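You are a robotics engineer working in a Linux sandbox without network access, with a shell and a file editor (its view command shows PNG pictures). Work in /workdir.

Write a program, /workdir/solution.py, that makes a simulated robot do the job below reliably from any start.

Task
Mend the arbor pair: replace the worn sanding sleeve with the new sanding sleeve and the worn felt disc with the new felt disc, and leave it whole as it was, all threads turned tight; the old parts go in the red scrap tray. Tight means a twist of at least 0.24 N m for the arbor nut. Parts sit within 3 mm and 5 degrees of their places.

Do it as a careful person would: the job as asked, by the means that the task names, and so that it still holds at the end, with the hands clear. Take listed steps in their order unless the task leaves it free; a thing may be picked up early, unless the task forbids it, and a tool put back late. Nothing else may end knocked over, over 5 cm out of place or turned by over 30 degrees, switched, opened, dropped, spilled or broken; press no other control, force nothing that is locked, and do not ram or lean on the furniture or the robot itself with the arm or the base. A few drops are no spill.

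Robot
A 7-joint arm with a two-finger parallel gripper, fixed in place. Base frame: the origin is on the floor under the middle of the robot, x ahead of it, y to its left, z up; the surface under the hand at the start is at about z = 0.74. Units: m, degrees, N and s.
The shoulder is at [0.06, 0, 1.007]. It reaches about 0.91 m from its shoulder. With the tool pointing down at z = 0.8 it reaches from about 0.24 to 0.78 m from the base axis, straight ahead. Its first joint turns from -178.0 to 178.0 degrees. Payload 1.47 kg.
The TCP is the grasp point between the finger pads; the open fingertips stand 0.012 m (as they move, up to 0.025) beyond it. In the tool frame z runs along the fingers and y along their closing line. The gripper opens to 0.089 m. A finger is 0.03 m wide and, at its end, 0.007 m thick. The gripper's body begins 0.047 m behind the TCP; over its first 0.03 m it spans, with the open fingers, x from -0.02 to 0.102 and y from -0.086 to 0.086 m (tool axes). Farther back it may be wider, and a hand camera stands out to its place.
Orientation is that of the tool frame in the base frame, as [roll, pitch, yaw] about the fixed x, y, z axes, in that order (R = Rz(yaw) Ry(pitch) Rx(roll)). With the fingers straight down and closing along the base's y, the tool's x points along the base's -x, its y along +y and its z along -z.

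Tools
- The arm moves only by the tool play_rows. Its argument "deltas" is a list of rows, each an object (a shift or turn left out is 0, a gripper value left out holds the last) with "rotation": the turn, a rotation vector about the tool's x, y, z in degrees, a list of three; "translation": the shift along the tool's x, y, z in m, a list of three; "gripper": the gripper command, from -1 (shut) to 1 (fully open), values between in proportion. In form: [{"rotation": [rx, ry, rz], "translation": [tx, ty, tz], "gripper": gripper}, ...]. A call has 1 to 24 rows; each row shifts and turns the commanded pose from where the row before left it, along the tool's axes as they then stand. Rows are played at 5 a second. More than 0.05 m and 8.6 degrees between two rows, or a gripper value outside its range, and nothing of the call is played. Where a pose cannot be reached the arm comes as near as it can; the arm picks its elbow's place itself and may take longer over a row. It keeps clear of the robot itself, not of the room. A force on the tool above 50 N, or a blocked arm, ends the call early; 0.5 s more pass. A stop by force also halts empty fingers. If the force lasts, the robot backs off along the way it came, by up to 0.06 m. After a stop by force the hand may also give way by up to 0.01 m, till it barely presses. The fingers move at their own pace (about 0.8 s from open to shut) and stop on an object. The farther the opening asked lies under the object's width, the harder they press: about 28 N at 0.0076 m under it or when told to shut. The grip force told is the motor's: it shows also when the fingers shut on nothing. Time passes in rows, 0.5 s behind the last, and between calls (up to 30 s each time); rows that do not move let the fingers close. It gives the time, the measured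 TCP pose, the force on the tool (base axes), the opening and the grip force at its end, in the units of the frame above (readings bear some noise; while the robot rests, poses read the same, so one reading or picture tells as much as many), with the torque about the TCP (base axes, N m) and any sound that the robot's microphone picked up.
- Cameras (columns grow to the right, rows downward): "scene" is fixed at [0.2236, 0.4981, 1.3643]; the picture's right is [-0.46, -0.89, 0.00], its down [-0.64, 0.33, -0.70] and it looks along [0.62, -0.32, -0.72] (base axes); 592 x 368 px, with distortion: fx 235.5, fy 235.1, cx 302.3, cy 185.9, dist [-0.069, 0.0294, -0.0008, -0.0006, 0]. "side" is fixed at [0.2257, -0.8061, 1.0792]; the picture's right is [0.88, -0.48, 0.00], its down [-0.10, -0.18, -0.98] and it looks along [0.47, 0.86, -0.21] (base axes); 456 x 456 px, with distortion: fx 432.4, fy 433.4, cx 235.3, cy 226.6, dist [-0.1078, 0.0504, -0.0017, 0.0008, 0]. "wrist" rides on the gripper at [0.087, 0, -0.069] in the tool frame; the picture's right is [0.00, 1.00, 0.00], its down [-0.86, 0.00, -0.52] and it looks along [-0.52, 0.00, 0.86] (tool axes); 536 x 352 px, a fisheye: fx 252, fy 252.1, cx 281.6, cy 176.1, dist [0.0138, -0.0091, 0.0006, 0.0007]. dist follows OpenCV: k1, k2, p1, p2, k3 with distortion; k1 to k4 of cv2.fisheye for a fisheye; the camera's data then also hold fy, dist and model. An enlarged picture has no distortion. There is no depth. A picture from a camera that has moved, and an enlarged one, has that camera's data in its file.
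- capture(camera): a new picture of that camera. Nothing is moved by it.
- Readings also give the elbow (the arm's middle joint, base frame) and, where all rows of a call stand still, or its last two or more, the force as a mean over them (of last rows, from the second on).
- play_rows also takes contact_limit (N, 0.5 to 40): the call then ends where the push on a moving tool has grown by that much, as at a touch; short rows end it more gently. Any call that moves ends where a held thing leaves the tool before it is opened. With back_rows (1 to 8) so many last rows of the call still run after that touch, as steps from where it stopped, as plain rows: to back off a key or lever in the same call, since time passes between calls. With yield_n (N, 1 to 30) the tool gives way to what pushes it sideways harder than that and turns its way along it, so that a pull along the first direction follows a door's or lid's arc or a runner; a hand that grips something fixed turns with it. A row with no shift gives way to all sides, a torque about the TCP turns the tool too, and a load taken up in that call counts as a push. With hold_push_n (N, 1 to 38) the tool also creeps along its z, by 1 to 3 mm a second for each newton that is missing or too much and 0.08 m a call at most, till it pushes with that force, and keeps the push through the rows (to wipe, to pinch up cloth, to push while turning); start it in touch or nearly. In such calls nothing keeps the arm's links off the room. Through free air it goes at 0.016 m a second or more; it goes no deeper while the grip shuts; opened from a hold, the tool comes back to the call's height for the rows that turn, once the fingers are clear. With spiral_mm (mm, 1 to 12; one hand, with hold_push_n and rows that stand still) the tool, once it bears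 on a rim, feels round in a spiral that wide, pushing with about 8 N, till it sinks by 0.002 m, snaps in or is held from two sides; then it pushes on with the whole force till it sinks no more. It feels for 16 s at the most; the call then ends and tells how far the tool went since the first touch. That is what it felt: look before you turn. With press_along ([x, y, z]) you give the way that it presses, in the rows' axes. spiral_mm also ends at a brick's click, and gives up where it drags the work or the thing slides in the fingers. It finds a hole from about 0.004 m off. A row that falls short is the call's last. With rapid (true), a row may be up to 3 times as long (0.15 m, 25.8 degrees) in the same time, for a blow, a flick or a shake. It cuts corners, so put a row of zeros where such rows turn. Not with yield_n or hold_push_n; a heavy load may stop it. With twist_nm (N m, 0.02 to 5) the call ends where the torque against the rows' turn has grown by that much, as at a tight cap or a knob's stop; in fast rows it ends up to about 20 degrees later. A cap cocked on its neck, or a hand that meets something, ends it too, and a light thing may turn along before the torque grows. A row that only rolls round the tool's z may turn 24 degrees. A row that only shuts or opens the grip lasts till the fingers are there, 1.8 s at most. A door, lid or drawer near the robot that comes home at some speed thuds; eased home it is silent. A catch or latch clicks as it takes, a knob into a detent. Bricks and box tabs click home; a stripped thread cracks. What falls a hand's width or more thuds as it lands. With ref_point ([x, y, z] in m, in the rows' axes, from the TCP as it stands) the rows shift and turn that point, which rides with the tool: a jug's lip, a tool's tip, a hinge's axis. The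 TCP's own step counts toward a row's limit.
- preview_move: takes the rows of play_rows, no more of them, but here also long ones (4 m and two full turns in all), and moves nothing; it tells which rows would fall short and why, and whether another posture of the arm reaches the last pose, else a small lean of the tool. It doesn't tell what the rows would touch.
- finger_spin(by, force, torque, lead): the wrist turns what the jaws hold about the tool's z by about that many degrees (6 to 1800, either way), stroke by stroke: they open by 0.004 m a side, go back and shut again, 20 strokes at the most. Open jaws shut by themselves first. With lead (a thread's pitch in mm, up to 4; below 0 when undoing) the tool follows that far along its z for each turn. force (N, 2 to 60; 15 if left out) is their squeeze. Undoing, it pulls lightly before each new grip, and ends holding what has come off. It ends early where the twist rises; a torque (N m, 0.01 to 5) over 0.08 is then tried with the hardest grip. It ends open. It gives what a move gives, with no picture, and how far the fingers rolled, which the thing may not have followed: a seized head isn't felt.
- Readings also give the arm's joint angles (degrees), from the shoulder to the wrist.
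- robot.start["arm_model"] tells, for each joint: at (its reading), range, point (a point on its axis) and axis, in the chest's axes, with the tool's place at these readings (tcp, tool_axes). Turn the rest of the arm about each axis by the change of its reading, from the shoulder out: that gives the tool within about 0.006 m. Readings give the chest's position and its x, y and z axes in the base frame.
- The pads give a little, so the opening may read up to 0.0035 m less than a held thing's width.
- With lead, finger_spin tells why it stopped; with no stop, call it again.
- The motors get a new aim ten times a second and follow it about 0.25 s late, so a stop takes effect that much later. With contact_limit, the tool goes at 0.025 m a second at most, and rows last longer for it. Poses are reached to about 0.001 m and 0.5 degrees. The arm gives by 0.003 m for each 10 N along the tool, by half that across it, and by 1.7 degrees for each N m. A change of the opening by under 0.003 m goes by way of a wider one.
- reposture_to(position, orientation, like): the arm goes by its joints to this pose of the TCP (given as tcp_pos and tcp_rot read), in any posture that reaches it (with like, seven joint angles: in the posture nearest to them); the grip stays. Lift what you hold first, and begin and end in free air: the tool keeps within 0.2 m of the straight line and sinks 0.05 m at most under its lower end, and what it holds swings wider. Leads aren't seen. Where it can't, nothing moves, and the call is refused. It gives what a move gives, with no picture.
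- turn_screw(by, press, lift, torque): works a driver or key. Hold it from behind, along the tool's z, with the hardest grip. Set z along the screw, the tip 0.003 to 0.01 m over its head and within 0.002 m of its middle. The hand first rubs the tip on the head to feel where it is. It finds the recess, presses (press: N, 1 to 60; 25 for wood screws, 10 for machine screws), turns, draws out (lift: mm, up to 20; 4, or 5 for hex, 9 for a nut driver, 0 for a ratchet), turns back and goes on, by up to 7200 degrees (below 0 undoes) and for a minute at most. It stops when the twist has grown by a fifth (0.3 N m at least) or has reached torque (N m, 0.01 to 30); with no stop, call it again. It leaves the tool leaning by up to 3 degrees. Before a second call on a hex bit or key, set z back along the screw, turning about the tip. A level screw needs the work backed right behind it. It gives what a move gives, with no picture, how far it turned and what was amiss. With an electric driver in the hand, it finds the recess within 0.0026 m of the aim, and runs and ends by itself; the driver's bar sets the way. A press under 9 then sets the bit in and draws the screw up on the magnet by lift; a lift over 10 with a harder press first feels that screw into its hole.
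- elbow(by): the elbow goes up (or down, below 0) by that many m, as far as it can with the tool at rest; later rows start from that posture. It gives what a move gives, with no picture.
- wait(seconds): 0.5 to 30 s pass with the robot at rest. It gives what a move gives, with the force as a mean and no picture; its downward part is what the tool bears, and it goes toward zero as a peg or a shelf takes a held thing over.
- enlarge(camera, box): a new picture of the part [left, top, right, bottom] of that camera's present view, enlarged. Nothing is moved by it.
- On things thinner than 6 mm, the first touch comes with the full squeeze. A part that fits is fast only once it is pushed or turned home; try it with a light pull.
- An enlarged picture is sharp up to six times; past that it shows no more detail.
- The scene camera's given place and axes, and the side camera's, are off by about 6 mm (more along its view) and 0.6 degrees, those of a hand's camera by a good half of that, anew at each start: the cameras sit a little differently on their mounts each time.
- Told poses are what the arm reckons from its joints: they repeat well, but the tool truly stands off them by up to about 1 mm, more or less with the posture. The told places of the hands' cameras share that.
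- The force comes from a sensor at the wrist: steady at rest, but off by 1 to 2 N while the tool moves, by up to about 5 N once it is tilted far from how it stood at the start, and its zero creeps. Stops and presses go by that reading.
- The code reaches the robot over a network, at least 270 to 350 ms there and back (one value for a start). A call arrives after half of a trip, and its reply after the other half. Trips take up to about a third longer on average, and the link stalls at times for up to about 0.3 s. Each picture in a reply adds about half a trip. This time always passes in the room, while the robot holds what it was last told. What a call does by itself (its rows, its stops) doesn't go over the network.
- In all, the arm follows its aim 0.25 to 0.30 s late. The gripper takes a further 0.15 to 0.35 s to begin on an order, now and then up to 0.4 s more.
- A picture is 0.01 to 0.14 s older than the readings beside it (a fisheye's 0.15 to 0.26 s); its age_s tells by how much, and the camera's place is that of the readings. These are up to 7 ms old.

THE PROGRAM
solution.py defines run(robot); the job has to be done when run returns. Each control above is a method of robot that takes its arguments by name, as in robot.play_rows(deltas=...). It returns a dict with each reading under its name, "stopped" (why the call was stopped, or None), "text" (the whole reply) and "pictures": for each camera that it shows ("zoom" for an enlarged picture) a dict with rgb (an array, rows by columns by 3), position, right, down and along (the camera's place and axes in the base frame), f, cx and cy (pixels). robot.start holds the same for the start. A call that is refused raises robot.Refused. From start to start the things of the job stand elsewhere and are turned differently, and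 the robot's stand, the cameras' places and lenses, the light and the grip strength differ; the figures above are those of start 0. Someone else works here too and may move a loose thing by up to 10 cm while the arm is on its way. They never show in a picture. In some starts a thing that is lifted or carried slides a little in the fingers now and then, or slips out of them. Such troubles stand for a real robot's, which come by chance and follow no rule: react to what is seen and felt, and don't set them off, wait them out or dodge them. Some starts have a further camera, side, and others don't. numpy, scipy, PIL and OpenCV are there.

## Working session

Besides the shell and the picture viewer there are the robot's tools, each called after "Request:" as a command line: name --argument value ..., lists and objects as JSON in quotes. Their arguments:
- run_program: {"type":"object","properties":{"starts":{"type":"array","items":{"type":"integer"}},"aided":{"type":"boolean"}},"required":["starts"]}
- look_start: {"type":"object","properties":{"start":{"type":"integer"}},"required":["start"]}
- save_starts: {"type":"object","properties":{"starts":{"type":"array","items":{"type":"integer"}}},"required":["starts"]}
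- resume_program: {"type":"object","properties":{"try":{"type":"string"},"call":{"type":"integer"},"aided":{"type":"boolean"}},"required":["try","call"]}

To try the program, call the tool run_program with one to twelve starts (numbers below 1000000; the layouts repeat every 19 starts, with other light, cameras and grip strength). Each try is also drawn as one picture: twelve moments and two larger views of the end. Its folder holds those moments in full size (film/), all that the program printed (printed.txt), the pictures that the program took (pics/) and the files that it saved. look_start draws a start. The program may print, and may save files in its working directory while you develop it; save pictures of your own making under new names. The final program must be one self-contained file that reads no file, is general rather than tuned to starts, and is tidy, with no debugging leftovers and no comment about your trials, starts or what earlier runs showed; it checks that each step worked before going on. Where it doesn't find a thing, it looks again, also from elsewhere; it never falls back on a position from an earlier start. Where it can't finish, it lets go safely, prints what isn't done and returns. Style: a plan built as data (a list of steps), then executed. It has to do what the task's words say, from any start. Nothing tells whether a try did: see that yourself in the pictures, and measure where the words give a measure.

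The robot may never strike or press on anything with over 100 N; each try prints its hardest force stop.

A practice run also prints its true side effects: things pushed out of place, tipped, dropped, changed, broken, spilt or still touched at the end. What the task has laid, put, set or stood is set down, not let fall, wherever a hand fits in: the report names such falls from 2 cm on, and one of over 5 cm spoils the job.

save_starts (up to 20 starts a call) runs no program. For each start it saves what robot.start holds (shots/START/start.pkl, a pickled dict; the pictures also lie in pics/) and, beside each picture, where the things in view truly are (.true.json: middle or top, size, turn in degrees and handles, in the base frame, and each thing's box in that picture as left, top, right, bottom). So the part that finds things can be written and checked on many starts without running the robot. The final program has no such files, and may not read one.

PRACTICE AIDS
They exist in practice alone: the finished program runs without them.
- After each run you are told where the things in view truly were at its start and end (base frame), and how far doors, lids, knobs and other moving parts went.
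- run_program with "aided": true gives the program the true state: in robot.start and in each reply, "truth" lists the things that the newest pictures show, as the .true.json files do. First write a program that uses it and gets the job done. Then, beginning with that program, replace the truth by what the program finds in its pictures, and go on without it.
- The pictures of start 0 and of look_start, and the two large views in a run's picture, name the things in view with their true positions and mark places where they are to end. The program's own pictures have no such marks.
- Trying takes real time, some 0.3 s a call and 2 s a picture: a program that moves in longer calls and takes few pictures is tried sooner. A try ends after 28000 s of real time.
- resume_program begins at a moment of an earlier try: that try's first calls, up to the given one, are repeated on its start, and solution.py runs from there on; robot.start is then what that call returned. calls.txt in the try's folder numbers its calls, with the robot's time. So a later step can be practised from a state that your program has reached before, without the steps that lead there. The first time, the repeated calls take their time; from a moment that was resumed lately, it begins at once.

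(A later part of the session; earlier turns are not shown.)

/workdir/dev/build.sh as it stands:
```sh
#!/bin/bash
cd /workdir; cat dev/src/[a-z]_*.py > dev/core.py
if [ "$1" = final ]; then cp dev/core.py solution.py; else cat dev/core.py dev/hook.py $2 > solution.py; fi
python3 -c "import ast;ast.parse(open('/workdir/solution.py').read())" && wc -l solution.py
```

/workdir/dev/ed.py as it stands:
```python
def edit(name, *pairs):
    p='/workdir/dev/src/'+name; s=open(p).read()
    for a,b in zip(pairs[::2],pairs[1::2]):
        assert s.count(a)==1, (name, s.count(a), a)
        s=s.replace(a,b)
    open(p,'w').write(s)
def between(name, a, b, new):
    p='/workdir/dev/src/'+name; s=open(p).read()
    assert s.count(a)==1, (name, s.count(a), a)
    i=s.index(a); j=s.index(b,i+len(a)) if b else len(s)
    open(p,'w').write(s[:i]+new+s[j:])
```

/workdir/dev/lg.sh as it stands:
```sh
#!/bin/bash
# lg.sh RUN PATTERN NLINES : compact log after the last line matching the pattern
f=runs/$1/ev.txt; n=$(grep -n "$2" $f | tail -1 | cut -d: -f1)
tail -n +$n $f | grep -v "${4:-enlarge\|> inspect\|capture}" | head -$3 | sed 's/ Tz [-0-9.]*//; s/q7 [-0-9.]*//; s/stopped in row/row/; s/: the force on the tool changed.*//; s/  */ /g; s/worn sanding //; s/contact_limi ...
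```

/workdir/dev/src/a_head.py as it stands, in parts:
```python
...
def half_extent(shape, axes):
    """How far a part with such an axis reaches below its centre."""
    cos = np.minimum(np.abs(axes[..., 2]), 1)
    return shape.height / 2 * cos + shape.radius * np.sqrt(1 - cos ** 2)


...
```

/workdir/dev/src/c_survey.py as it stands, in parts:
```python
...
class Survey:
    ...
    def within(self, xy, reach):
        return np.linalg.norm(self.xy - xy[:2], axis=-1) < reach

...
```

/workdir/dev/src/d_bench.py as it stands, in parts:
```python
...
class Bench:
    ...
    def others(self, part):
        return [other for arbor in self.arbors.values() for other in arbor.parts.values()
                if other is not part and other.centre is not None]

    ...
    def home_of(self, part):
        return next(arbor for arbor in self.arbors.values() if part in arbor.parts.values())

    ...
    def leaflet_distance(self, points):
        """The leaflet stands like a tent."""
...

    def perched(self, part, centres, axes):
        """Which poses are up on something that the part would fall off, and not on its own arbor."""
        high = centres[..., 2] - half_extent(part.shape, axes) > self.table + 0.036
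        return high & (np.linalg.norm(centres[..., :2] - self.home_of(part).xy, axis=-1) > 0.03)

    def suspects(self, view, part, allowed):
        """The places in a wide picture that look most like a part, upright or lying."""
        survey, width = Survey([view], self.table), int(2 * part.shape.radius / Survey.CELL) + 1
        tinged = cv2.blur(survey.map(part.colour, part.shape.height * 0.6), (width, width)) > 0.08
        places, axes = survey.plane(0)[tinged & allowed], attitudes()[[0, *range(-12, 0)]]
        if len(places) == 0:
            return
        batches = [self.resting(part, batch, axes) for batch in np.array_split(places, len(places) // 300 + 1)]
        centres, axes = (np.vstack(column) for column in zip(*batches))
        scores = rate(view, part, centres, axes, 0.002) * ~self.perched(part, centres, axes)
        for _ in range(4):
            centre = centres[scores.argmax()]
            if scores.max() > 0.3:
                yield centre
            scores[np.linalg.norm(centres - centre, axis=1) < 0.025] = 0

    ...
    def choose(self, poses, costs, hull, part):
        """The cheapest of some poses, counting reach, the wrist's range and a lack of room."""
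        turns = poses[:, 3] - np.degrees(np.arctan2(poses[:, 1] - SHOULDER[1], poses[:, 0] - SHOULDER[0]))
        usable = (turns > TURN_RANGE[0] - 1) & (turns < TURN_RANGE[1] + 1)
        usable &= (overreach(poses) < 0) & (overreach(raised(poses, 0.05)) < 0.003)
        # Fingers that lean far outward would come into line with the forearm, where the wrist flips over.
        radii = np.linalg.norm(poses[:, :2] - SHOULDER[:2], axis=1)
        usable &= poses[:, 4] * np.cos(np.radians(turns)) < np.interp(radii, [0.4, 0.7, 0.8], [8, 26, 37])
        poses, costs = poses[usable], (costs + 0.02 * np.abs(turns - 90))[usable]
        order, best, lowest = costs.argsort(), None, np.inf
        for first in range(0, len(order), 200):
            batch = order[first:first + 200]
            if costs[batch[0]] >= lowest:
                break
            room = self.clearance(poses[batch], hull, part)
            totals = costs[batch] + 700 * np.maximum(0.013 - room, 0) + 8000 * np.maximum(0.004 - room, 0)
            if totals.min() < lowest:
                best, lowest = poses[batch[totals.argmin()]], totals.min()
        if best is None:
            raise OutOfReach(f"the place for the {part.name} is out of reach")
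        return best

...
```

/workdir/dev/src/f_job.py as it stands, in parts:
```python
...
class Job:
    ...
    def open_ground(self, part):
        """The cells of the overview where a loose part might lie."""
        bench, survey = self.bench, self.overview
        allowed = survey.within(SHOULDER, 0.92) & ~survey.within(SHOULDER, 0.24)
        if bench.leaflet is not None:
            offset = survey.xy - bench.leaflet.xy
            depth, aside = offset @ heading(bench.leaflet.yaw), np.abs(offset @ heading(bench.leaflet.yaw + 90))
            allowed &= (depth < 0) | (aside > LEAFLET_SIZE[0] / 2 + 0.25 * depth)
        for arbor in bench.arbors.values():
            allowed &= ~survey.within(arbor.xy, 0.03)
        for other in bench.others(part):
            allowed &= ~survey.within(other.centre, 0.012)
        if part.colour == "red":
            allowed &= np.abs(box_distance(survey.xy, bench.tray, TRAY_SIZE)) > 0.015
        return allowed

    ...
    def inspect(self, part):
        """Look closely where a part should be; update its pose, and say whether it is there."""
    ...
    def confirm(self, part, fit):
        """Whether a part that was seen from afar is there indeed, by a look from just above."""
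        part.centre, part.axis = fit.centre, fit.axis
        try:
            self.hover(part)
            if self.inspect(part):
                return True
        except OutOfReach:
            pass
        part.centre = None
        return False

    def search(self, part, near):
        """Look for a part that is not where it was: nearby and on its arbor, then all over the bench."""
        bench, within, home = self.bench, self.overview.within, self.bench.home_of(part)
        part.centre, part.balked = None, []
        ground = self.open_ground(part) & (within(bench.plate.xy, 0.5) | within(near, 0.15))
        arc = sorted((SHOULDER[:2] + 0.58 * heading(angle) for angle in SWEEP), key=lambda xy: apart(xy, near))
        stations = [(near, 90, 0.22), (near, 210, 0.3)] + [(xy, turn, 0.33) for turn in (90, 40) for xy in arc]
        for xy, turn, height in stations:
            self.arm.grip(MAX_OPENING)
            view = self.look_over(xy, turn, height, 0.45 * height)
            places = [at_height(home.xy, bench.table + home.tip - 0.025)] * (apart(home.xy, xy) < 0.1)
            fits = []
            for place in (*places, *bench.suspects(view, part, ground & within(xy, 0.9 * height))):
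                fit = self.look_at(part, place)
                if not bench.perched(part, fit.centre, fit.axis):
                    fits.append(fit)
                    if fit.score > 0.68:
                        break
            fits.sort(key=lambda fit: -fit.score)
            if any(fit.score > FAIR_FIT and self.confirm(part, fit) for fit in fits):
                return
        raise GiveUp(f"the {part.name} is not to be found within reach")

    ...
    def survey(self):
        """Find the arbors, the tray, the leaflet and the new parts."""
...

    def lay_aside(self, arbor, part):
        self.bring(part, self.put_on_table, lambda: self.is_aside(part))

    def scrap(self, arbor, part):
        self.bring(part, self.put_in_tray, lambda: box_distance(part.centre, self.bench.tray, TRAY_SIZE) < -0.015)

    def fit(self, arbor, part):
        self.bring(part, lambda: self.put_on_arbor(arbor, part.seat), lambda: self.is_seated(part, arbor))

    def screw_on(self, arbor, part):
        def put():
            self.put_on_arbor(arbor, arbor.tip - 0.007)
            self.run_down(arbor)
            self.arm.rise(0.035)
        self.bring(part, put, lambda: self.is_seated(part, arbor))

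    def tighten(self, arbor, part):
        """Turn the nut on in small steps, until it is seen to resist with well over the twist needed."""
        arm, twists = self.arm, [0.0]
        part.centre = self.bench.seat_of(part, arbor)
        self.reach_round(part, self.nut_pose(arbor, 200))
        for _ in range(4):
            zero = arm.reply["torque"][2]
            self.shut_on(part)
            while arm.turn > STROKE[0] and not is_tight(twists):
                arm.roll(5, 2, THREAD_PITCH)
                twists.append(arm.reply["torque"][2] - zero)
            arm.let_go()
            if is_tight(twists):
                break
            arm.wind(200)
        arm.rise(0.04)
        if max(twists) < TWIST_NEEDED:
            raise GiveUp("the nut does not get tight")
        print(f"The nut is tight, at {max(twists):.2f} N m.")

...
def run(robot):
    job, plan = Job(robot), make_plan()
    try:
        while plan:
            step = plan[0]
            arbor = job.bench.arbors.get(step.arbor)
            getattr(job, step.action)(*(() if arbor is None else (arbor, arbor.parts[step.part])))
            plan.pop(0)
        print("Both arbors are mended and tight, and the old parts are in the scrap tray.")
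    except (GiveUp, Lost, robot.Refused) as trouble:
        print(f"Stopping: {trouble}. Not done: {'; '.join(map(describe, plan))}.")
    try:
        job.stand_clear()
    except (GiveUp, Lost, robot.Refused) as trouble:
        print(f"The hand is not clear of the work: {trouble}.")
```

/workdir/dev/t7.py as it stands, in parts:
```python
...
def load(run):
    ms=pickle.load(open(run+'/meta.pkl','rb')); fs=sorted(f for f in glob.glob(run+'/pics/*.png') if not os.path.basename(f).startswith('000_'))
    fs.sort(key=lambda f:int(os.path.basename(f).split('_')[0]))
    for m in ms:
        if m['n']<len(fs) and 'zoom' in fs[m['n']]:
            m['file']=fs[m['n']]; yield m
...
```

Request:
run_program --starts '[2,3,12,17,25,4,6,9,13]' --aided true

```text
start 2: the program ran to its end; ended at 550 s after 255 calls; force stops 0; side effects: none; picture: runs/020_start2/film.png
truly, at the start (base frame, m): new sanding sleeve middle [0.759, 0.349, 0.759], turned 169.0 degrees; new felt disc middle [0.519, 0.036, 0.748], turned -5.0 degrees; waxed felt disc middle [0.71, -0.11, 0.804], turned -90.0 degrees; flange middle [0.71, 0.03, 0.81], turned -90.0 degrees; brass spacer middle [0.71, 0.03, 0.82], turned -90.0 degrees; flange middle [0.71, -0.11, 0.816], turned -90.0 degrees; brass spacer middle [0.71, -0.11, 0.79], turned -90.0 degrees; arbor nut middle [0.71, 0.03, 0.833], turned -90.0 degrees; arbor nut middle [0.71, -0.11, 0.827], turned -90.0 degrees; worn sanding sleeve middle [0.71, 0.03, 0.787], turned -90.0 degrees; worn felt disc middle [0.71, -0.11, 0.776], turned -90.0 degrees; arbor scrap top [0.638, -0.267, 0.744], turned -115.0 degrees
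truly, at the end (base frame, m): new sanding sleeve middle [0.759, 0.349, 0.759], turned 169.0 degrees; new felt disc middle [0.519, 0.036, 0.748], turned -5.0 degrees; waxed felt disc middle [0.71, -0.11, 0.804], turned -90.0 degrees; flange middle [0.597, 0.158, 0.744], turned -74.0 degrees; brass spacer middle [0.681, 0.182, 0.746], turned -74.0 degrees; flange middle [0.71, -0.11, 0.816], turned -90.0 degrees; brass spacer middle [0.71, -0.11, 0.79], turned -90.0 degrees; arbor nut middle [0.584, -0.055, 0.747], turned -171.0 degrees; arbor nut middle [0.71, -0.11, 0.827], turned -90.0 degrees; worn sanding sleeve middle [0.71, 0.031, 0.787], turned -89.0 degrees; worn felt disc middle [0.71, -0.11, 0.776], turned -90.0 degrees; arbor scrap top [0.638, -0.267, 0.744], turned -115.0 degrees
Looking for it: the arbor nut was dropped.
Looking for it: the worn sanding sleeve was dropped.
Stopping: the worn sanding sleeve is not to be found within reach. Not done: scrap the worn sanding sleeve (sand arbor); fit the new sanding sleeve (sand arbor); fit the flange (sand arbor); fit the brass spacer (sand arbor); screw on the arbor nut (sand arbor); tighten the arbor nut (sand arbor); lay aside the arbor nut (buff arbor); lay aside the flange (buff arbor); lay aside the waxed felt disc (buff arbor); lay aside the brass spacer (buff arbor); scrap the worn felt disc (buff arbor); fit the new felt disc (buff arbor); fit the brass spacer (buff arbor); fit the waxed felt disc (buff arbor); fit the flange (buff arbor); screw on the arbor nut (buff arbor); tighten the arbor nut (buff arbor).

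start 3: the program ran to its end; ended at 1473 s after 699 calls; force stops 0; side effects: none; picture: runs/020_start3/film.png
truly, at the start (base frame, m): new sanding sleeve middle [0.474, -0.252, 0.759], turned 148.0 degrees; new felt disc middle [0.649, -0.44, 0.748], turned -102.0 degrees; waxed felt disc middle [0.424, -0.509, 0.804], turned -135.0 degrees; flange middle [0.523, -0.41, 0.81], turned -135.0 degrees; brass spacer middle [0.523, -0.41, 0.82], turned -135.0 degrees; flange middle [0.424, -0.509, 0.816], turned -135.0 degrees; arbor nut middle [0.523, -0.41, 0.833], turned -135.0 degrees; arbor nut middle [0.424, -0.509, 0.827], turned -135.0 degrees; worn sanding sleeve middle [0.523, -0.41, 0.787], turned -135.0 degrees; worn felt disc middle [0.424, -0.509, 0.776], turned -135.0 degrees; arbor scrap top [0.339, -0.669, 0.744], turned -118.0 degrees
truly, at the end (base frame, m): new sanding sleeve middle [0.524, -0.41, 0.787], turned 133.0 degrees; new felt disc middle [0.424, -0.51, 0.776], turned 180.0 degrees; waxed felt disc middle [0.425, -0.509, 0.804], turned -136.0 degrees; flange middle [0.523, -0.41, 0.81], turned -98.0 degrees; brass spacer middle [0.523, -0.411, 0.82], turned -144.0 degrees; flange middle [0.424, -0.509, 0.816], turned -118.0 degrees; arbor nut middle [0.523, -0.41, 0.833], turned 106.0 degrees; arbor nut middle [0.424, -0.509, 0.827], turned 2.0 degrees; worn sanding sleeve middle [0.343, -0.64, 0.763], turned 80.0 degrees; worn felt disc middle [0.321, -0.71, 0.752], turned -100.0 degrees; arbor scrap top [0.339, -0.669, 0.744], turned -118.0 degrees
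Looking for it: the arbor nut was dropped.
Looking for it: the worn sanding sleeve was dropped.
Looking for it: the flange was dropped.
The nut is tight, at 0.51 N m.
Looking for it: the arbor nut was dropped.
Taking it anew: the new felt disc does not sit straight in the fingers.
Looking for it: the flange was dropped.
The nut is tight, at 0.51 N m.
Both arbors are mended and tight, and the old parts are in the scrap tray.

start 12: the program ran to its end; ended at 1428 s after 651 calls; force stops 0; side effects: none; picture: runs/020_start12/film.png
truly, at the start (base frame, m): new sanding sleeve middle [0.747, 0.009, 0.759], turned -153.0 degrees; new felt disc middle [0.566, -0.018, 0.748], turned -109.0 degrees; waxed felt disc middle [0.56, -0.31, 0.804], turned -90.0 degrees; flange middle [0.56, -0.17, 0.81], turned -90.0 degrees; brass spacer middle [0.56, -0.17, 0.82], turned -90.0 degrees; flange middle [0.56, -0.31, 0.816], turned -90.0 degrees; arbor nut middle [0.56, -0.17, 0.833], turned -90.0 degrees; arbor nut middle [0.56, -0.31, 0.827], turned -90.0 degrees; worn sanding sleeve middle [0.56, -0.17, 0.787], turned -90.0 degrees; worn felt disc middle [0.56, -0.31, 0.776], turned -90.0 degrees; arbor scrap top [0.456, -0.483, 0.744], turned -68.0 degrees
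truly, at the end (base frame, m): new sanding sleeve middle [0.56, -0.17, 0.787], turned 10.0 degrees; new felt disc middle [0.56, -0.309, 0.776], turned -107.0 degrees; waxed felt disc middle [0.56, -0.31, 0.804], turned -144.0 degrees; flange middle [0.56, -0.17, 0.81], turned -105.0 degrees; brass spacer middle [0.56, -0.17, 0.82], turned -95.0 degrees; flange middle [0.56, -0.31, 0.816], turned -90.0 degrees; arbor nut middle [0.56, -0.17, 0.833], turned -82.0 degrees; arbor nut middle [0.56, -0.31, 0.827], turned -35.0 degrees; worn sanding sleeve middle [0.442, -0.442, 0.763], turned -2.0 degrees; worn felt disc middle [0.467, -0.511, 0.752], turned 164.0 degrees; arbor scrap top [0.456, -0.483, 0.744], turned -68.0 degrees
Looking for it: the brass spacer slipped out of the fingers.
Looking for it: the worn sanding sleeve was dropped.
Looking for it: the new sanding sleeve was dropped.
Taking it anew: the new sanding sleeve does not sit straight in the fingers.
The nut is tight, at 0.48 N m.
Looking for it: the waxed felt disc was dropped.
Taking it anew: the waxed felt disc does not sit straight in the fingers.
The nut is tight, at 0.50 N m.
Both arbors are mended and tight, and the old parts are in the scrap tray.

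start 17: the program ran to its end; ended at 1422 s after 677 calls; force stops 0; side effects: none; picture: runs/020_start17/film.png
truly, at the start (base frame, m): new sanding sleeve middle [0.564, -0.543, 0.759], turned 110.0 degrees; new felt disc middle [0.686, -0.294, 0.748], turned -77.0 degrees; waxed felt disc middle [0.389, -0.545, 0.804], turned -135.0 degrees; flange middle [0.488, -0.446, 0.81], turned -135.0 degrees; brass spacer middle [0.488, -0.446, 0.82], turned -135.0 degrees; flange middle [0.389, -0.545, 0.816], turned -135.0 degrees; brass spacer middle [0.389, -0.545, 0.79], turned -135.0 degrees; arbor nut middle [0.488, -0.446, 0.833], turned -135.0 degrees; arbor nut middle [0.389, -0.545, 0.827], turned -135.0 degrees; worn sanding sleeve middle [0.488, -0.446, 0.787], turned -135.0 degrees; worn felt disc middle [0.389, -0.545, 0.776], turned -135.0 degrees; arbor scrap top [0.24, -0.729, 0.744], turned -134.0 degrees
truly, at the end (base frame, m): new sanding sleeve middle [0.488, -0.445, 0.787], turned 172.0 degrees; new felt disc middle [0.389, -0.545, 0.776], turned -97.0 degrees; waxed felt disc middle [0.388, -0.544, 0.804], turned -135.0 degrees; flange middle [0.487, -0.446, 0.81], turned -74.0 degrees; brass spacer middle [0.488, -0.446, 0.82], turned -138.0 degrees; flange middle [0.389, -0.545, 0.816], turned -145.0 degrees; brass spacer middle [0.389, -0.545, 0.79], turned -135.0 degrees; arbor nut middle [0.488, -0.446, 0.833], turned -139.0 degrees; arbor nut middle [0.389, -0.545, 0.827], turned -17.0 degrees; worn sanding sleeve middle [0.27, -0.693, 0.763], turned -102.0 degrees; worn felt disc middle [0.225, -0.717, 0.769], turned -119.0 degrees; arbor scrap top [0.24, -0.728, 0.744], turned -134.0 degrees
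Looking for it: the worn sanding sleeve was dropped.
Taking it anew: the new sanding sleeve does not sit straight in the fingers.
Looking for it: the new sanding sleeve was dropped.
Taking it anew: the new sanding sleeve does not sit straight in the fingers.
Looking for it: the flange was dropped.
The nut is tight, at 0.55 N m.
Looking for it: the arbor nut was dropped.
Looking for it: the worn felt disc was dropped.
Taking it anew: the fingers did not close round the worn felt disc.
The nut is tight, at 0.44 N m.
Both arbors are mended and tight, and the old parts are in the scrap tray.

start 25: the program ran to its end; ended at 1403 s after 663 calls; force stops 0; side effects: none; picture: runs/020_start25/film.png
truly, at the start (base frame, m): new sanding sleeve middle [0.602, 0.21, 0.759], turned 13.0 degrees; new felt disc middle [0.743, 0.37, 0.748], turned -65.0 degrees; waxed felt disc middle [0.56, -0.06, 0.804], turned -90.0 degrees; flange middle [0.56, 0.08, 0.81], turned -90.0 degrees; brass spacer middle [0.56, 0.08, 0.82], turned -90.0 degrees; flange middle [0.56, -0.06, 0.816], turned -90.0 degrees; arbor nut middle [0.56, 0.08, 0.833], turned -90.0 degrees; arbor nut middle [0.56, -0.06, 0.827], turned -90.0 degrees; worn sanding sleeve middle [0.56, 0.08, 0.787], turned -90.0 degrees; worn felt disc middle [0.56, -0.06, 0.776], turned -90.0 degrees; arbor scrap top [0.516, -0.251, 0.744], turned -89.0 degrees
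truly, at the end (base frame, m): new sanding sleeve middle [0.56, 0.08, 0.787], turned 10.0 degrees; new felt disc middle [0.469, -0.191, 0.788], turned 146.0 degrees; waxed felt disc middle [0.389, -0.15, 0.748], turned -115.0 degrees; flange middle [0.561, 0.08, 0.81], turned -41.0 degrees; brass spacer middle [0.56, 0.08, 0.82], turned -94.0 degrees; flange middle [0.432, -0.065, 0.744], turned -80.0 degrees; brass spacer middle [0.404, 0.111, 0.746], turned -72.0 degrees; arbor nut middle [0.56, 0.08, 0.833], turned -29.0 degrees; arbor nut middle [0.417, 0.022, 0.747], turned -45.0 degrees; worn sanding sleeve middle [0.518, -0.297, 0.763], turned 51.0 degrees; worn felt disc middle [0.514, -0.223, 0.752], turned -116.0 degrees; arbor scrap top [0.516, -0.252, 0.744], turned -89.0 degrees
Looking for it: the arbor nut was dropped.
Looking for it: the worn sanding sleeve was dropped.
Looking for it: the flange was dropped.
Looking for it: the brass spacer slipped out of the fingers.
The nut is tight, at 0.49 N m.
Looking for it: the arbor nut was dropped.
Looking for it: the new felt disc slipped out of the fingers.
Taking it anew: the new felt disc does not sit straight in the fingers.
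Looking for it: the new felt disc was dropped.
Stopping: the new felt disc is not to be found within reach. Not done: fit the new felt disc (buff arbor); fit the brass spacer (buff arbor); fit the waxed felt disc (buff arbor); fit the flange (buff arbor); screw on the arbor nut (buff arbor); tighten the arbor nut (buff arbor).

start 4: the program ran to its end; ended at 1584 s after 709 calls; force stops 0; side effects: none; picture: runs/020_start4/film.png
truly, at the start (base frame, m): new sanding sleeve middle [0.686, -0.426, 0.759], turned 177.0 degrees; new felt disc middle [0.587, -0.475, 0.748], turned 9.0 degrees; waxed felt disc middle [0.389, -0.545, 0.804], turned -135.0 degrees; flange middle [0.488, -0.446, 0.81], turned -135.0 degrees; brass spacer middle [0.488, -0.446, 0.82], turned -135.0 degrees; flange middle [0.389, -0.545, 0.816], turned -135.0 degrees; arbor nut middle [0.488, -0.446, 0.833], turned -135.0 degrees; arbor nut middle [0.389, -0.545, 0.827], turned -135.0 degrees; worn sanding sleeve middle [0.488, -0.446, 0.787], turned -135.0 degrees; worn felt disc middle [0.389, -0.545, 0.776], turned -135.0 degrees; arbor scrap top [0.275, -0.669, 0.744], turned -119.0 degrees; red scrap tray middle [0.275, -0.669, 0.76], turned -119.0 degrees
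truly, at the end (base frame, m): new sanding sleeve middle [0.488, -0.445, 0.787], turned -125.0 degrees; new felt disc middle [0.389, -0.545, 0.776], turned 168.0 degrees; waxed felt disc middle [0.389, -0.544, 0.804], turned -95.0 degrees; flange middle [0.488, -0.445, 0.81], turned 42.0 degrees; brass spacer middle [0.488, -0.446, 0.82], turned -138.0 degrees; flange middle [0.388, -0.545, 0.816], turned -135.0 degrees; arbor nut middle [0.488, -0.446, 0.833], turned -139.0 degrees; arbor nut middle [0.389, -0.545, 0.827], turned 79.0 degrees; worn sanding sleeve middle [0.298, -0.629, 0.763], turned -128.0 degrees; worn felt disc middle [0.265, -0.681, 0.752], turned 86.0 degrees; arbor scrap top [0.275, -0.671, 0.744], turned -119.0 degrees
Looking for it: the worn sanding sleeve was dropped.
Taking it anew: the new sanding sleeve does not sit straight in the fingers.
Looking for it: the flange was dropped.
The nut is tight, at 0.44 N m.
Looking for it: the arbor nut was dropped.
Looking for it: the worn felt disc was dropped.
Looking for it: the new felt disc was dropped.
Taking it anew: the new felt disc does not sit straight in the fingers.
Looking for it: the brass spacer slipped out of the fingers.
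The nut is tight, at 0.56 N m.
Both arbors are mended and tight, and the old parts are in the scrap tray.

start 6: the program ran to its end; ended at 1463 s after 685 calls; force stops 0; side effects: none; picture: runs/020_start6/film.png
truly, at the start (base frame, m): new sanding sleeve middle [0.602, 0.21, 0.759], turned 13.0 degrees; new felt disc middle [0.743, 0.37, 0.748], turned -65.0 degrees; waxed felt disc middle [0.56, -0.06, 0.804], turned -90.0 degrees; flange middle [0.56, 0.08, 0.81], turned -90.0 degrees; brass spacer middle [0.56, 0.08, 0.82], turned -90.0 degrees; flange middle [0.56, -0.06, 0.816], turned -90.0 degrees; brass spacer middle [0.56, -0.06, 0.79], turned -90.0 degrees; arbor nut middle [0.56, 0.08, 0.833], turned -90.0 degrees; arbor nut middle [0.56, -0.06, 0.827], turned -90.0 degrees; worn sanding sleeve middle [0.56, 0.08, 0.787], turned -90.0 degrees; worn felt disc middle [0.56, -0.06, 0.776], turned -90.0 degrees; arbor scrap top [0.516, -0.251, 0.744], turned -89.0 degrees; red scrap tray middle [0.516, -0.251, 0.76], turned -89.0 degrees
truly, at the end (base frame, m): new sanding sleeve middle [0.56, 0.08, 0.787], turned -57.0 degrees; new felt disc middle [0.56, -0.06, 0.776], turned -177.0 degrees; waxed felt disc middle [0.56, -0.06, 0.804], turned -89.0 degrees; flange middle [0.56, 0.08, 0.81], turned -94.0 degrees; brass spacer middle [0.56, 0.08, 0.82], turned 72.0 degrees; flange middle [0.56, -0.06, 0.816], turned -30.0 degrees; brass spacer middle [0.56, -0.06, 0.79], turned -90.0 degrees; arbor nut middle [0.56, 0.08, 0.833], turned 70.0 degrees; arbor nut middle [0.56, -0.06, 0.827], turned -65.0 degrees; worn sanding sleeve middle [0.516, -0.296, 0.763], turned -103.0 degrees; worn felt disc middle [0.514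, -0.225, 0.752], turned -116.0 degrees; arbor scrap top [0.516, -0.252, 0.744], turned -89.0 degrees; leaflet middle [0.761, -0.043, 0.873], turned -94.0 degrees
Looking for it: the arbor nut was dropped.
Looking for it: the brass spacer was dropped.
Looking for it: the new sanding sleeve was dropped.
The nut is tight, at 0.44 N m.
Looking for it: the flange was dropped.
Looking for it: the new felt disc was dropped.
Taking it anew: the new felt disc does not sit straight in the fingers.
Looking for it: the arbor nut was dropped.
The nut is tight, at 0.47 N m.
Both arbors are mended and tight, and the old parts are in the scrap tray.

start 9: the program ran to its end; ended at 1341 s after 634 calls; force stops 0; side effects: arbor flange1 on the floor; picture: runs/020_start9/film.png
truly, at the start (base frame, m): new sanding sleeve middle [0.568, 0.247, 0.759], turned 141.0 degrees; new felt disc middle [0.447, 0.052, 0.748], turned -75.0 degrees; waxed felt disc middle [0.56, -0.06, 0.804], turned -90.0 degrees; flange middle [0.56, 0.08, 0.81], turned -90.0 degrees; brass spacer middle [0.56, 0.08, 0.82], turned -90.0 degrees; flange middle [0.56, -0.06, 0.816], turned -90.0 degrees; brass spacer middle [0.56, -0.06, 0.79], turned -90.0 degrees; arbor nut middle [0.56, 0.08, 0.833], turned -90.0 degrees; arbor nut middle [0.56, -0.06, 0.827], turned -90.0 degrees; worn sanding sleeve middle [0.56, 0.08, 0.787], turned -90.0 degrees; worn felt disc middle [0.56, -0.06, 0.776], turned -90.0 degrees; arbor scrap top [0.614, -0.225, 0.744], turned -83.0 degrees; red scrap tray middle [0.614, -0.225, 0.76], turned -83.0 degrees
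truly, at the end (base frame, m): new sanding sleeve middle [0.56, 0.081, 0.787], turned 113.0 degrees; new felt disc middle [0.444, 0.054, 0.748], turned -76.0 degrees; waxed felt disc middle [0.476, -0.198, 0.748], turned -116.0 degrees; flange middle [0.56, 0.08, 0.81], turned -93.0 degrees; brass spacer middle [0.56, 0.08, 0.82], turned -140.0 degrees; flange middle [0.899, -1.018, 0.004], turned -98.0 degrees; brass spacer middle [0.385, -0.158, 0.746], turned -71.0 degrees; arbor nut middle [0.56, 0.08, 0.833], turned 60.0 degrees; arbor nut middle [0.432, -0.086, 0.747], turned -56.0 degrees; worn sanding sleeve middle [0.622, -0.271, 0.763], turned -122.0 degrees; worn felt disc middle [0.615, -0.197, 0.752], turned -130.0 degrees; arbor scrap top [0.615, -0.226, 0.744], turned -83.0 degrees
Looking for it: the brass spacer was dropped.
Looking for it: the worn sanding sleeve was dropped.
Looking for it: the new sanding sleeve was dropped.
Looking for it: the arbor nut was dropped.
The nut is tight, at 0.44 N m.
Looking for it: the flange was dropped.
Taking it anew: the fingers did not close round the flange.
Looking for it: the brass spacer was dropped.
Stopping: the new felt disc is not to be found within reach. Not done: fit the new felt disc (buff arbor); fit the brass spacer (buff arbor); fit the waxed felt disc (buff arbor); fit the flange (buff arbor); screw on the arbor nut (buff arbor); tighten the arbor nut (buff arbor).

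start 13: the program ran to its end; ended at 1479 s after 684 calls; force stops 0; side effects: none; picture: runs/020_start13/film.png
truly, at the start (base frame, m): new sanding sleeve middle [0.409, 0.253, 0.759], turned 36.0 degrees; new felt disc middle [0.468, 0.351, 0.748], turned 71.0 degrees; waxed felt disc middle [0.56, -0.06, 0.804], turned -90.0 degrees; flange middle [0.56, 0.08, 0.81], turned -90.0 degrees; brass spacer middle [0.56, 0.08, 0.82], turned -90.0 degrees; flange middle [0.56, -0.06, 0.816], turned -90.0 degrees; brass spacer middle [0.56, -0.06, 0.79], turned -90.0 degrees; arbor nut middle [0.56, 0.08, 0.833], turned -90.0 degrees; arbor nut middle [0.56, -0.06, 0.827], turned -90.0 degrees; worn sanding sleeve middle [0.56, 0.08, 0.787], turned -90.0 degrees; worn felt disc middle [0.56, -0.06, 0.776], turned -90.0 degrees; arbor scrap top [0.482, -0.238, 0.744], turned -114.0 degrees; red scrap tray middle [0.482, -0.238, 0.76], turned -114.0 degrees
truly, at the end (base frame, m): new sanding sleeve middle [0.56, 0.081, 0.787], turned -3.0 degrees; new felt disc middle [0.56, -0.059, 0.776], turned -125.0 degrees; waxed felt disc middle [0.561, -0.06, 0.804], turned -90.0 degrees; flange middle [0.561, 0.08, 0.81], turned -52.0 degrees; brass spacer middle [0.561, 0.08, 0.82], turned -94.0 degrees; flange middle [0.561, -0.06, 0.816], turned -40.0 degrees; brass spacer middle [0.561, -0.06, 0.79], turned -90.0 degrees; arbor nut middle [0.56, 0.08, 0.833], turned 60.0 degrees; arbor nut middle [0.56, -0.06, 0.827], turned -60.0 degrees; worn sanding sleeve middle [0.459, -0.288, 0.763], turned 49.0 degrees; worn felt disc middle [0.492, -0.223, 0.752], turned -157.0 degrees; arbor scrap top [0.483, -0.238, 0.744], turned -114.0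 degrees; red scrap tray middle [0.483, -0.238, 0.76], turned -114.0 degrees
Looking for it: the worn sanding sleeve was dropped.
Looking for it: the new sanding sleeve was dropped.
Looking for it: the arbor nut was dropped.
Taking it anew: the arbor nut does not sit straight in the fingers.
Taking it anew: the arbor nut does not sit straight in the fingers.
The nut is tight, at 0.44 N m.
Looking for it: the new felt disc was dropped.
Looking for it: the flange was dropped.
The nut is tight, at 0.42 N m.
Both arbors are mended and tight, and the old parts are in the scrap tray.
```

```bash
cd /workdir; X="enlarge\|> inspect\|capture\|\. play\|> reach_round\|> lift\|> take\|> set_down"; dev/lg.sh 020_start9 "> fit  new felt" 16 "$X"; echo ...; dev/lg.sh 020_start9 "DROP flange" 34 "$X"; echo -----; dev/lg.sh 020_start2 DROP 16 "$X"
```

```text
532 > fit new felt disc
532 CHOOSE [446.9 51.7 767.8] turn 40 pitch 0.0 room 10.9
532 CHOOSE [446.9 51.7 813.2] turn 40 pitch 0.0 room 2.5
534 LOOK new felt disc [446.9 51.7 748.2] [0.2, 0.31, 0.3, 0.27, 0.28, 0.29] -> [436. 44.5 787.7] 24 0.28 err [-8. -9.5 39.7] tilt 0
534 INSPECT new felt disc False [0.2, 0.31, 0.3, 0.27, 0.28, 0.29] [446.9 51.7 748.2] slant 0.0 err [ 2.9 -2.3 0.2] tilt 0
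534 > search new felt disc 
538 LOOK new felt disc [452. 42. 782.3] [0.4, 0.46, 0.41, 0.44, 0.4, 0.42] -> [442.6 40.9 783.6] 20 0.43 err [ -1.4 -13.1 35.6] tilt 0
539 LOOK new felt disc [592. 130. 769.2] [0.13, 0.33, 0.33, 0.25, 0.23, 0.27] -> [588.8 125.4 778. ] 48 0.3 err [144.8 71.4 30. ] tilt 0
540 LOOK new felt disc [592. 106. 783.2] [0.13, 0.3, 0.24, 0.18, 0.27, 0.16] -> [596.5 120.6 777.9] 47 0.27 err [152.5 66.6 29.9] tilt 0
541 LOOK new felt disc [440. 22. 803.3] [0.28, 0.38, 0.43, 0.39, 0.34, 0.46] -> [442.5 40.8 783.5] 19 0.43 err [ -1.5 -13.2 35.5] tilt 0
545 LOOK new felt disc [452. 62. 782.3] [0.41, 0.52, 0.52, 0.52, 0.49, 0.46] -> [454.4 62.9 780.7] 11 0.49 err [10.4 8.9 32.7] tilt 0
546 LOOK new felt disc [560. 114. 783.2] [0.31, 0.55, 0.47, 0.34, 0.31, 0.38] -> [559.4 110.3 786.6] 82 0.52 err [115.4 56.3 38.6] tilt 0
547 LOOK new felt disc [592. 90. 783.2] [0.14, 0.27, 0.25, 0.41, 0.27, 0.37] -> [574.9 94.4 849.9] 81 0.38 err [130.9 40.4 101.9] tilt 0
548 LOOK new felt disc [532. 94. 783.2] [0.2, 0.26, 0.37, 0.25, 0.25, 0.26] -> [543.9 95.2 867.9] 82 0.34 err [ 99.9 41.2 119.9] tilt 0
548 > confirm new felt disc 
548 CHOOSE [559.3 116.5 801.8] turn 77 pitch -36.0 room 13.7
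...
406 DROP flange 2
408 . wait 0 [ 480.6 -192.7 796.6] [179.8, 0.1, -114.2] F [0.3, 0.7, 0.6] w 0.07 0.1 
408 EXC set_down Slipped('the flange was dropped')
410 > search flange 
417 LOOK flange [456. 42. 781.2] [0.3, 0.48, 0.47, 0.48, 0.45, 0.48] -> [454.9 36.7 781. ] 72 0.45 err [-105.1 -43.3 -29. ] tilt 0
417 > confirm flange 
417 CHOOSE [458.9 30.8 797.4] turn 300 pitch -36.0 room 8.2
418 CHOOSE [454.9 36.7 861. ] turn 299 pitch 0.0 room 42.5
420 LOOK flange [454.9 36.7 781. ] [0.14, 0.24, 0.22, 0.17, 0.22, 0.22] -> [469. 40.9 766.7] 67 0.21 err [-91. -39.1 -43.3] tilt 0
420 INSPECT flange False [0.14, 0.24, 0.22, 0.17, 0.22, 0.22] [454.9 36.7 781. ] slant 72.2 err [-105.1 -43.3 -29. ] tilt 0
425 LOOK flange [ 764. -178. 765.2] [0.16, 0.68, 0.67, 0.42, 0.37, 0.39] -> [ 757.2 -169.1 763.5] 74 0.65 err [ 197.2 -249.1 -46.5] tilt 0
425 > confirm flange 
425 CHOOSE [ 753.1 -163.3 779.9] turn 138 pitch -36.0 room -44.3
428 INSPECT flange True [0.17, 0.67, 0.35, 0.41, 0.3, 0.3] [ 768.8 -170.7 765.8] slant 87.4 err [ 208.8 -250.7 -44.2] tilt 0
428 CHOOSE [ 768.5 -167.4 783. ] turn 108 pitch -27.0 room -58.7
430 LOOK flange [ 768.8 -170.7 765.8] [0.18, 0.47, 0.29, 0.57, 0.52, 0.26] -> [ 787. -173. 765.8] 81 0.54 err [ 227. -253. -44.2] tilt 0
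430 INSPECT flange False [0.18, 0.47, 0.29, 0.57, 0.52, 0.26] [ 768.8 -170.7 765.8] slant 87.4 err [ 208.8 -250.7 -44.2] tilt 0
430 > search flange 
434 LOOK flange [ 788. -186. 765.2] [0.21, 0.37, 0.68, 0.67, 0.35, 0.68] -> [ 790.5 -174.4 764.4] 78 0.65 err [ 230.5 -254.4 -45.6] tilt 0
435 LOOK flange [752. 26. 765.2] [0.08, 0.21, 0.27, 0.27, 0.27, 0.27] -> [757.6 26.2 765.6] 70 0.24 err [197.6 -53.8 -44.4] tilt 0
436 LOOK flange [752. -30. 765.2] [0.08, 0.25, 0.19, 0.3, 0.21, 0.23] -> [763.8 -20.4 764.9] 82 0.27 err [ 203.8 -100.4 -45.1] tilt 0
436 > confirm flange 
436 CHOOSE [ 789.7 -172.5 781.8] turn 126 pitch -24.0 room -61.4
439 LOOK flange [ 790.5 -174.4 764.4] [0.16, 0.46, 0.29, 0.45, 0.38, 0.29] -> [ 788.7 -161.5 765.1] 83 0.43 err [ 228.7 -241.5 -44.9] tilt 0
439 INSPECT flange False [0.16, 0.46, 0.29, 0.45, 0.38, 0.29] [ 790.5 -174.4 764.4] slant 78.3 err [ 230.5 -254.4 -45.6] tilt 0
443 LOOK flange [ 820. -194. 765.2] [0.15, 0.51, 0.52, 0.24, 0.32, 0.21] -> [ 813.9 -183.2 765.8] 82 0.49 err [ 253.9 -263.2 -44.2] tilt 0
443 > confirm flange 
447 LOOK flange [559.8 -59.7 811.8] [0.06, 0.14, 0.16, 0.18, 0.22, 0.13, 0.13, 0.14, 0.13, 0.13, 0.13] -> [558.9 -64.8 849.1] 77 0.19 err [ -1.1 -144.
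448 LOOK flange [456. 38. 781.2] [0.36, 0.47, 0.46, 0.49, 0.52, 0.46] -> [451.9 42.2 770.6] 11 0.49 err [-108.1 -37.8 -39.4] tilt 0
449 LOOK flange [544. 146. 765.2] [0.24, 0.3, 0.31, 0.23, 0.26, 0.41] -> [545.1 127. 757.6] 13 0.38 err [-14.9 47. -52.4] tilt 0
450 LOOK flange [572. 130. 775.2] [0.31, 0.33, 0.31, 0.38, 0.32, 0.22] -> [553.1 129.8 756.7] 16 0.35 err [ -6.9 49.8 -53.3] tilt 0
451 LOOK flange [528. 126. 766.7] [0.32, 0.43, 0.12, 0.29, 0.24, 0.31] -> [545.1 127. 757.5] 13 0.4 err [-14.9 47. -52.5] tilt 0
451 > confirm flange 
451 CHOOSE [452. 42.1 788.9] turn 123 pitch 12.0 room 4.5
-----
168 DROP sleeve 0
170 . wait 0 [ 694.3 -108.7 900.6] [-179.9, -0.1, -102.4] F [0.0, -0.1, 0.2] w 0.0699 0.1 
170 EXC locate_tray Slipped('the sleeve was dropped')
172 > search sleeve 
176 LOOK sleeve [540. 2. 775.2] [0.43, 0.44, 0.36, 0.48, 0.35, 0.34] -> [540.1 3.2 775.2] 0 0.43 err [-169.9 -27.8 -11.8] tilt 0
177 LOOK sleeve [716. 74. 779.2] [0.23, 0.52, 0.52, 0.48, 0.47, 0.27] -> [715.7 72.8 777.9] 89 0.49 err [ 5.7 41.8 -9.1] tilt 0
178 LOOK sleeve [600. -82. 774.2] [0.16, 0.19, 0.18, 0.22, 0.13, 0.19] -> [595.6 -86.5 775.4] 38 0.19 err [-114.4 -117.5 -11.6] tilt 0
179 LOOK sleeve [ 688. -174. 771.9] [0.24, 0.27, 0.3, 0.3, 0.31, 0.27] -> [ 695.2 -171.9 770.4] 73 0.28 err [ -14.8 -202.9 -16.6] tilt 0
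179 > confirm sleeve 
179 CHOOSE [716.2 76.1 795.1] turn 75 pitch -27.0 room 16.2
180 CHOOSE [715.7 72.8 858.3] turn 115 pitch 0.0 room 4.6
182 LOOK sleeve [715.7 72.8 777.9] [0.15, 0.33, 0.24, 0.08, 0.26, 0.23] -> [711.9 65.3 839.1] 46 0.3 err [ 1.9 34.3 52.1] tilt 0
182 INSPECT sleeve False [0.15, 0.33, 0.24, 0.08, 0.26, 0.23] [715.7 72.8 777.9] slant 88.7 err [ 5.7 41.8 -9.1] tilt 0
186 LOOK sleeve [544. 26. 775.2] [0.18, 0.27, 0.33, 0.33, 0.36, 0.32] -> [537.3 27.5 773.5] 25 0.33 err [-172.7 -3.5 -13.5] tilt 0
187 LOOK sleeve [616. 134. 767.2] [0.37, 0.3, 0.36, 0.35, 0.36, 0.37] -> [617.3 131.8 767.2] 0 0.37 err [-92.7 100.8 -19.8] tilt 0
188 LOOK sleeve [ 816. -318. 765.2] [0.13, 0.16, 0.29, 0.29, 0.37, 0.28] -> [ 822.5 -312.9 771.4] 70 0.34 err [ 112.5 -343.9 -15.6] tilt 0
```

```bash
cd /workdir && X="enlarge\|> inspect\|capture\|\. play\|> reach_round\|> lift\|> take\|> set_down"; dev/lg.sh 020_start25 DROP 12 "$X"; echo -----; dev/lg.sh 020_start17 "DROP worn felt" 22 "$X"
```

```text
547 DROP new felt disc 4
549 . wait 0 [ 534.3 -107.9 880.1] [-179.7, -0.2, -97.5] F [0.0, -0.1, -0.8] w 0.078 0.1 
549 EXC slide_on Slipped('the new felt disc was dropped')
551 > search new felt disc 
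555 LOOK new felt disc [560.7 -59.5 811.8] [0.29, 0.32, 0.34, 0.34, 0.3, 0.22, 0.36, 0.32, 0.35, 0.36, 0.31] -> [555.3 -62.4 775.9] 33 0.33 err [ 86.3
556 LOOK new felt disc [ 464. -190. 752.2] [0.3, 0.44, 0.4, 0.33, 0.41, 0.33] -> [ 463. -188.1 769. ] 18 0.41 err [ -6. 2.9 -19. ] tilt 0
557 LOOK new felt disc [436. -78. 756.2] [0.42, 0.48, 0.48, 0.42, 0.5, 0.41] -> [437.2 -74.5 756.1] 13 0.47 err [-31.8 116.5 -31.9] tilt 0
558 LOOK new felt disc [540. -82. 793.3] [0.21, 0.37, 0.34, 0.28, 0.33, 0.24] -> [551.8 -71.5 789.1] 31 0.34 err [ 82.8 119.5 1.1] tilt 0
559 LOOK new felt disc [ 488. -194. 773.2] [0.16, 0.35, 0.39, 0.3, 0.31, 0.32] -> [ 469.6 -191.1 759.7] 31 0.36 err [ 0.6 -0.1 -28.3] tilt 0
559 > confirm new felt disc 
559 CHOOSE [437.2 -74.7 771.2] turn 108 pitch -12.0 room 8.5
560 CHOOSE [437.2 -74.5 825.3] turn 108 pitch 0.0 room 32.7
-----
505 DROP worn felt disc 6
507 . wait 0 [ 222.9 -742.6 810.3] [-179.9, -15.9, -107.8] F [-0.2, 0.8, -0.5] w 0.078 0.1 
507 EXC set_down Slipped('the worn felt disc was dropped')
509 > search worn felt disc 
513 LOOK worn felt disc [ 228. -722. 752.1] [0.35, 0.53, 0.51, 0.62, 0.78, 0.79] -> [ 224.9 -717.4 768.4] 40 0.76 err [-0.1 -0.4 -0.6] tilt 42
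513 > confirm worn felt disc 
513 CHOOSE [ 224.8 -717.6 783.8] turn 126 pitch -15.0 room 1.8
516 INSPECT worn felt disc True [0.37, 0.63, 0.7, 0.5, 0.68, 0.57] [ 224.3 -716.3 769.3] slant 39.7 err [-0.7 0.7 0.3] tilt 42
516 CHOOSE [ 224.1 -716.5 784.7] turn 126 pitch -15.0 room 1.7
518 INSPECT worn felt disc True [0.38, 0.58, 0.69, 0.57, 0.5, 0.71] [ 224.6 -716.8 769.2] slant 42.9 err [-0.4 0.2 0.2] tilt 42
518 CHOOSE [ 224.4 -716.9 784.6] turn 124 pitch -15.0 room 1.6
525 EXC take Lost('the fingers did not close round the worn felt disc')
525 CHOOSE [ 224.4 -716.9 784.6] turn 124 pitch -15.0 room 1.6
527 INSPECT worn felt disc True [0.38, 0.61, 0.71, 0.58, 0.58, 0.7] [ 224.6 -716.9 769.9] slant 38.6 err [-0.4 0.1 0.9] tilt 42
527 > fit new felt disc
527 CHOOSE [ 684.9 -297.5 767.7] turn 90 pitch 0.0 room 30.5
527 CHOOSE [ 684.9 -297.5 813.1] turn 90 pitch 0.0 room 56.6
529 INSPECT new felt disc True [0.84] [ 685.4 -294.4 748.1] slant 0.0 err [-0.6 -0.4 0.1] tilt 0
529 CHOOSE [ 685.4 -294.4 767.7] turn 90 pitch 0.0 room 30.5
534 > slide_on 
535 > look_in_hand
536 INHAND new felt disc True [0.72, 0.73] was [-0.3 0. 19.8] fits [-0.4 0.6 19.7] [ 0.1 0.7 19. ] tilts [-1.3, -0.9] true [-1.2 -0.4 20.2] 0
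```

```bash
cd /workdir && python3 - <<'E'
exec(open('/workdir/dev/ed.py').read())
between('d_bench.py','    def perched(self','    def suspects(',
'''    def plausible(self, part, centres, axes):
        """Which poses are on the part's own arbor, or else low down and neither another part nor a drawing."""
        free = centres[..., 2] - half_extent(part.shape, axes) < self.table + 0.036
        free &= self.leaflet_distance(centres) > 0.005
        for other in self.others(part):
            free &= np.linalg.norm(centres[..., :2] - other.centre[:2], axis=-1) > 0.016
        return free | (np.linalg.norm(centres[..., :2] - self.home_of(part).xy, axis=-1) < 0.03)

''')
edit('d_bench.py','* ~self.perched(part, centres, axes)','* self.plausible(part, centres, axes)',
'''            if totals.min() < lowest:
''','''            totals[room < -0.008] = np.inf
            if totals.min() < lowest:
''')
edit('f_job.py','if not bench.perched(part, fit.centre, fit.axis):','if bench.plausible(part, fit.centre, fit.axis):',
'''        stations = [(near, 90, 0.22), (near, 210, 0.3)] + [(xy, turn, 0.33) for turn in (90, 40) for xy in arc]
''','''        stations = [(near, 90, 0.22), (near, 210, 0.3), (home.xy, 130, 0.24)]
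        stations += [(xy, turn, 0.33) for turn in (90, 40) for xy in arc]
''',
'''        for other in bench.others(part):
            allowed &= ~survey.within(other.centre, 0.012)
''','',
'''            if self.inspect(part):
                return True
''','''            if self.inspect(part) and self.bench.plausible(part, part.centre, part.axis):
                return True
''')
E
grep -n "open_ground" dev/src/*.py; sed -n '/def open_ground/,/def look_at/p' dev/src/f_job.py
```

```text
dev/src/f_job.py:61:    def open_ground(self, part):
dev/src/f_job.py:104:        ground = self.open_ground(part) & (within(bench.plate.xy, 0.5) | within(near, 0.15))
dev/src/f_job.py:448:            allowed = self.open_ground(arbor.spare) & survey.within(bench.plate.xy, 0.65)
    def open_ground(self, part):
        """The cells of the overview where a loose part might lie."""
        bench, survey = self.bench, self.overview
        allowed = survey.within(SHOULDER, 0.92) & ~survey.within(SHOULDER, 0.24)
        if bench.leaflet is not None:
            offset = survey.xy - bench.leaflet.xy
            depth, aside = offset @ heading(bench.leaflet.yaw), np.abs(offset @ heading(bench.leaflet.yaw + 90))
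            allowed &= (depth < 0) | (aside > LEAFLET_SIZE[0] / 2 + 0.25 * depth)
        for arbor in bench.arbors.values():
            allowed &= ~survey.within(arbor.xy, 0.03)
        if part.colour == "red":
            allowed &= np.abs(box_distance(survey.xy, bench.tray, TRAY_SIZE)) > 0.015
        return allowed

    def look_at(self, part, near):
```

```bash
cd /workdir && dev/build.sh final && awk 'length>120{print FILENAME": "FNR": "length": "$0}' dev/src/*.py; python3 - <<'E'
import ast,re,pickle,glob,numpy as np
s=open('/workdir/solution.py').read(); t=ast.parse(s)
names=set()
for n in ast.walk(t):
    if isinstance(n,(ast.FunctionDef,ast.ClassDef)): names.add(n.name)
    if isinstance(n,ast.Attribute) and isinstance(n.ctx,ast.Store): names.add(n.attr)
for n in t.body:
    if isinstance(n,ast.Assign): names|={x.id for x in ast.walk(n.targets[0]) if isinstance(x,ast.Name)}
print('once:',[n for n in names if len(re.findall(r'\b'+n+r'\b',s))<2])
for f in ast.walk(t):
    if isinstance(f,ast.FunctionDef):
        st={x.id for x in ast.walk(f) if isinstance(x,ast.Name) and isinstance(x.ctx,ast.Store)}|{a.arg for a in f.args.args}
        ld={x.id for x in ast.walk(f) if isinstance(x,ast.Name) and isinstance(x.ctx,ast.Load)}
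        u=st-ld-{'_','self'}
        if u: print(f.name,u)
D=[pickle.load(open(f,'rb')) for f in glob.glob('/workdir/shots/*/start.pkl')]
for k in ('chest position','tcp_pos'): a=np.array([d[k] for d in D]); print(k,len(a),a.min(0),a.max(0))
E
```

```text
1541 solution.py
dev/src/b_vision.py: 169: 123:         weight = seen[0] * lengths[0] / lengths[0].mean() * merit.max(1) / noise ** 2 / (1 + (2 * miss / offsets[-1]) ** 2)
once: []
lay_aside {'arbor'}
scrap {'arbor'}
chest position 19 [-2.0000e-04 -1.0000e-04  1.0068e+00] [2.0000e-04 1.0000e-04 1.0071e+00]
tcp_pos 19 [-0.0205 -0.515   1.0317] [0.4771 0.1423 1.1301]
```

```bash
cd /workdir && python3 - <<'E'
exec(open('/workdir/dev/ed.py').read())
edit('b_vision.py',
'''        weight = seen[0] * lengths[0] / lengths[0].mean() * merit.max(1) / noise ** 2 / (1 + (2 * miss / offsets[-1]) ** 2)
''','''        weight = seen[0] * lengths[0] / lengths[0].mean() * merit.max(1) / noise ** 2
        weight /= 1 + (2 * miss / offsets[-1]) ** 2
''')
edit('f_job.py',
'def lay_aside(self, arbor, part):','def lay_aside(self, part):',
'def scrap(self, arbor, part):','def scrap(self, part):',
'''    def fit(self, arbor, part):
''','''    def fit(self, part):
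        arbor = self.bench.home_of(part)
''',
'''    def screw_on(self, arbor, part):
        def put():
''','''    def screw_on(self, part):
        arbor = self.bench.home_of(part)

        def put():
''',
'def tighten(self, arbor, part):','def tighten(self, part):',
'        arm, twists = self.arm, [0.0]\n','        arm, arbor, twists = self.arm, self.bench.home_of(part), [0.0]\n',
'''            arbor = job.bench.arbors.get(step.arbor)
            getattr(job, step.action)(*(() if arbor is None else (arbor, arbor.parts[step.part])))
''','''            parts = [] if step.part is None else [job.bench.arbors[step.arbor].parts[step.part]]
            getattr(job, step.action)(*parts)
''',
'''    except (GiveUp, Lost, robot.Refused) as trouble:
        print(f"Stopping''','''    except Exception as trouble:    # whatever it is, the hand still has to let go safely
        print(f"Stopping''')
E
cp -r dev/src dev/src_021; dev/build.sh hook
```

```text
1635 solution.py
```

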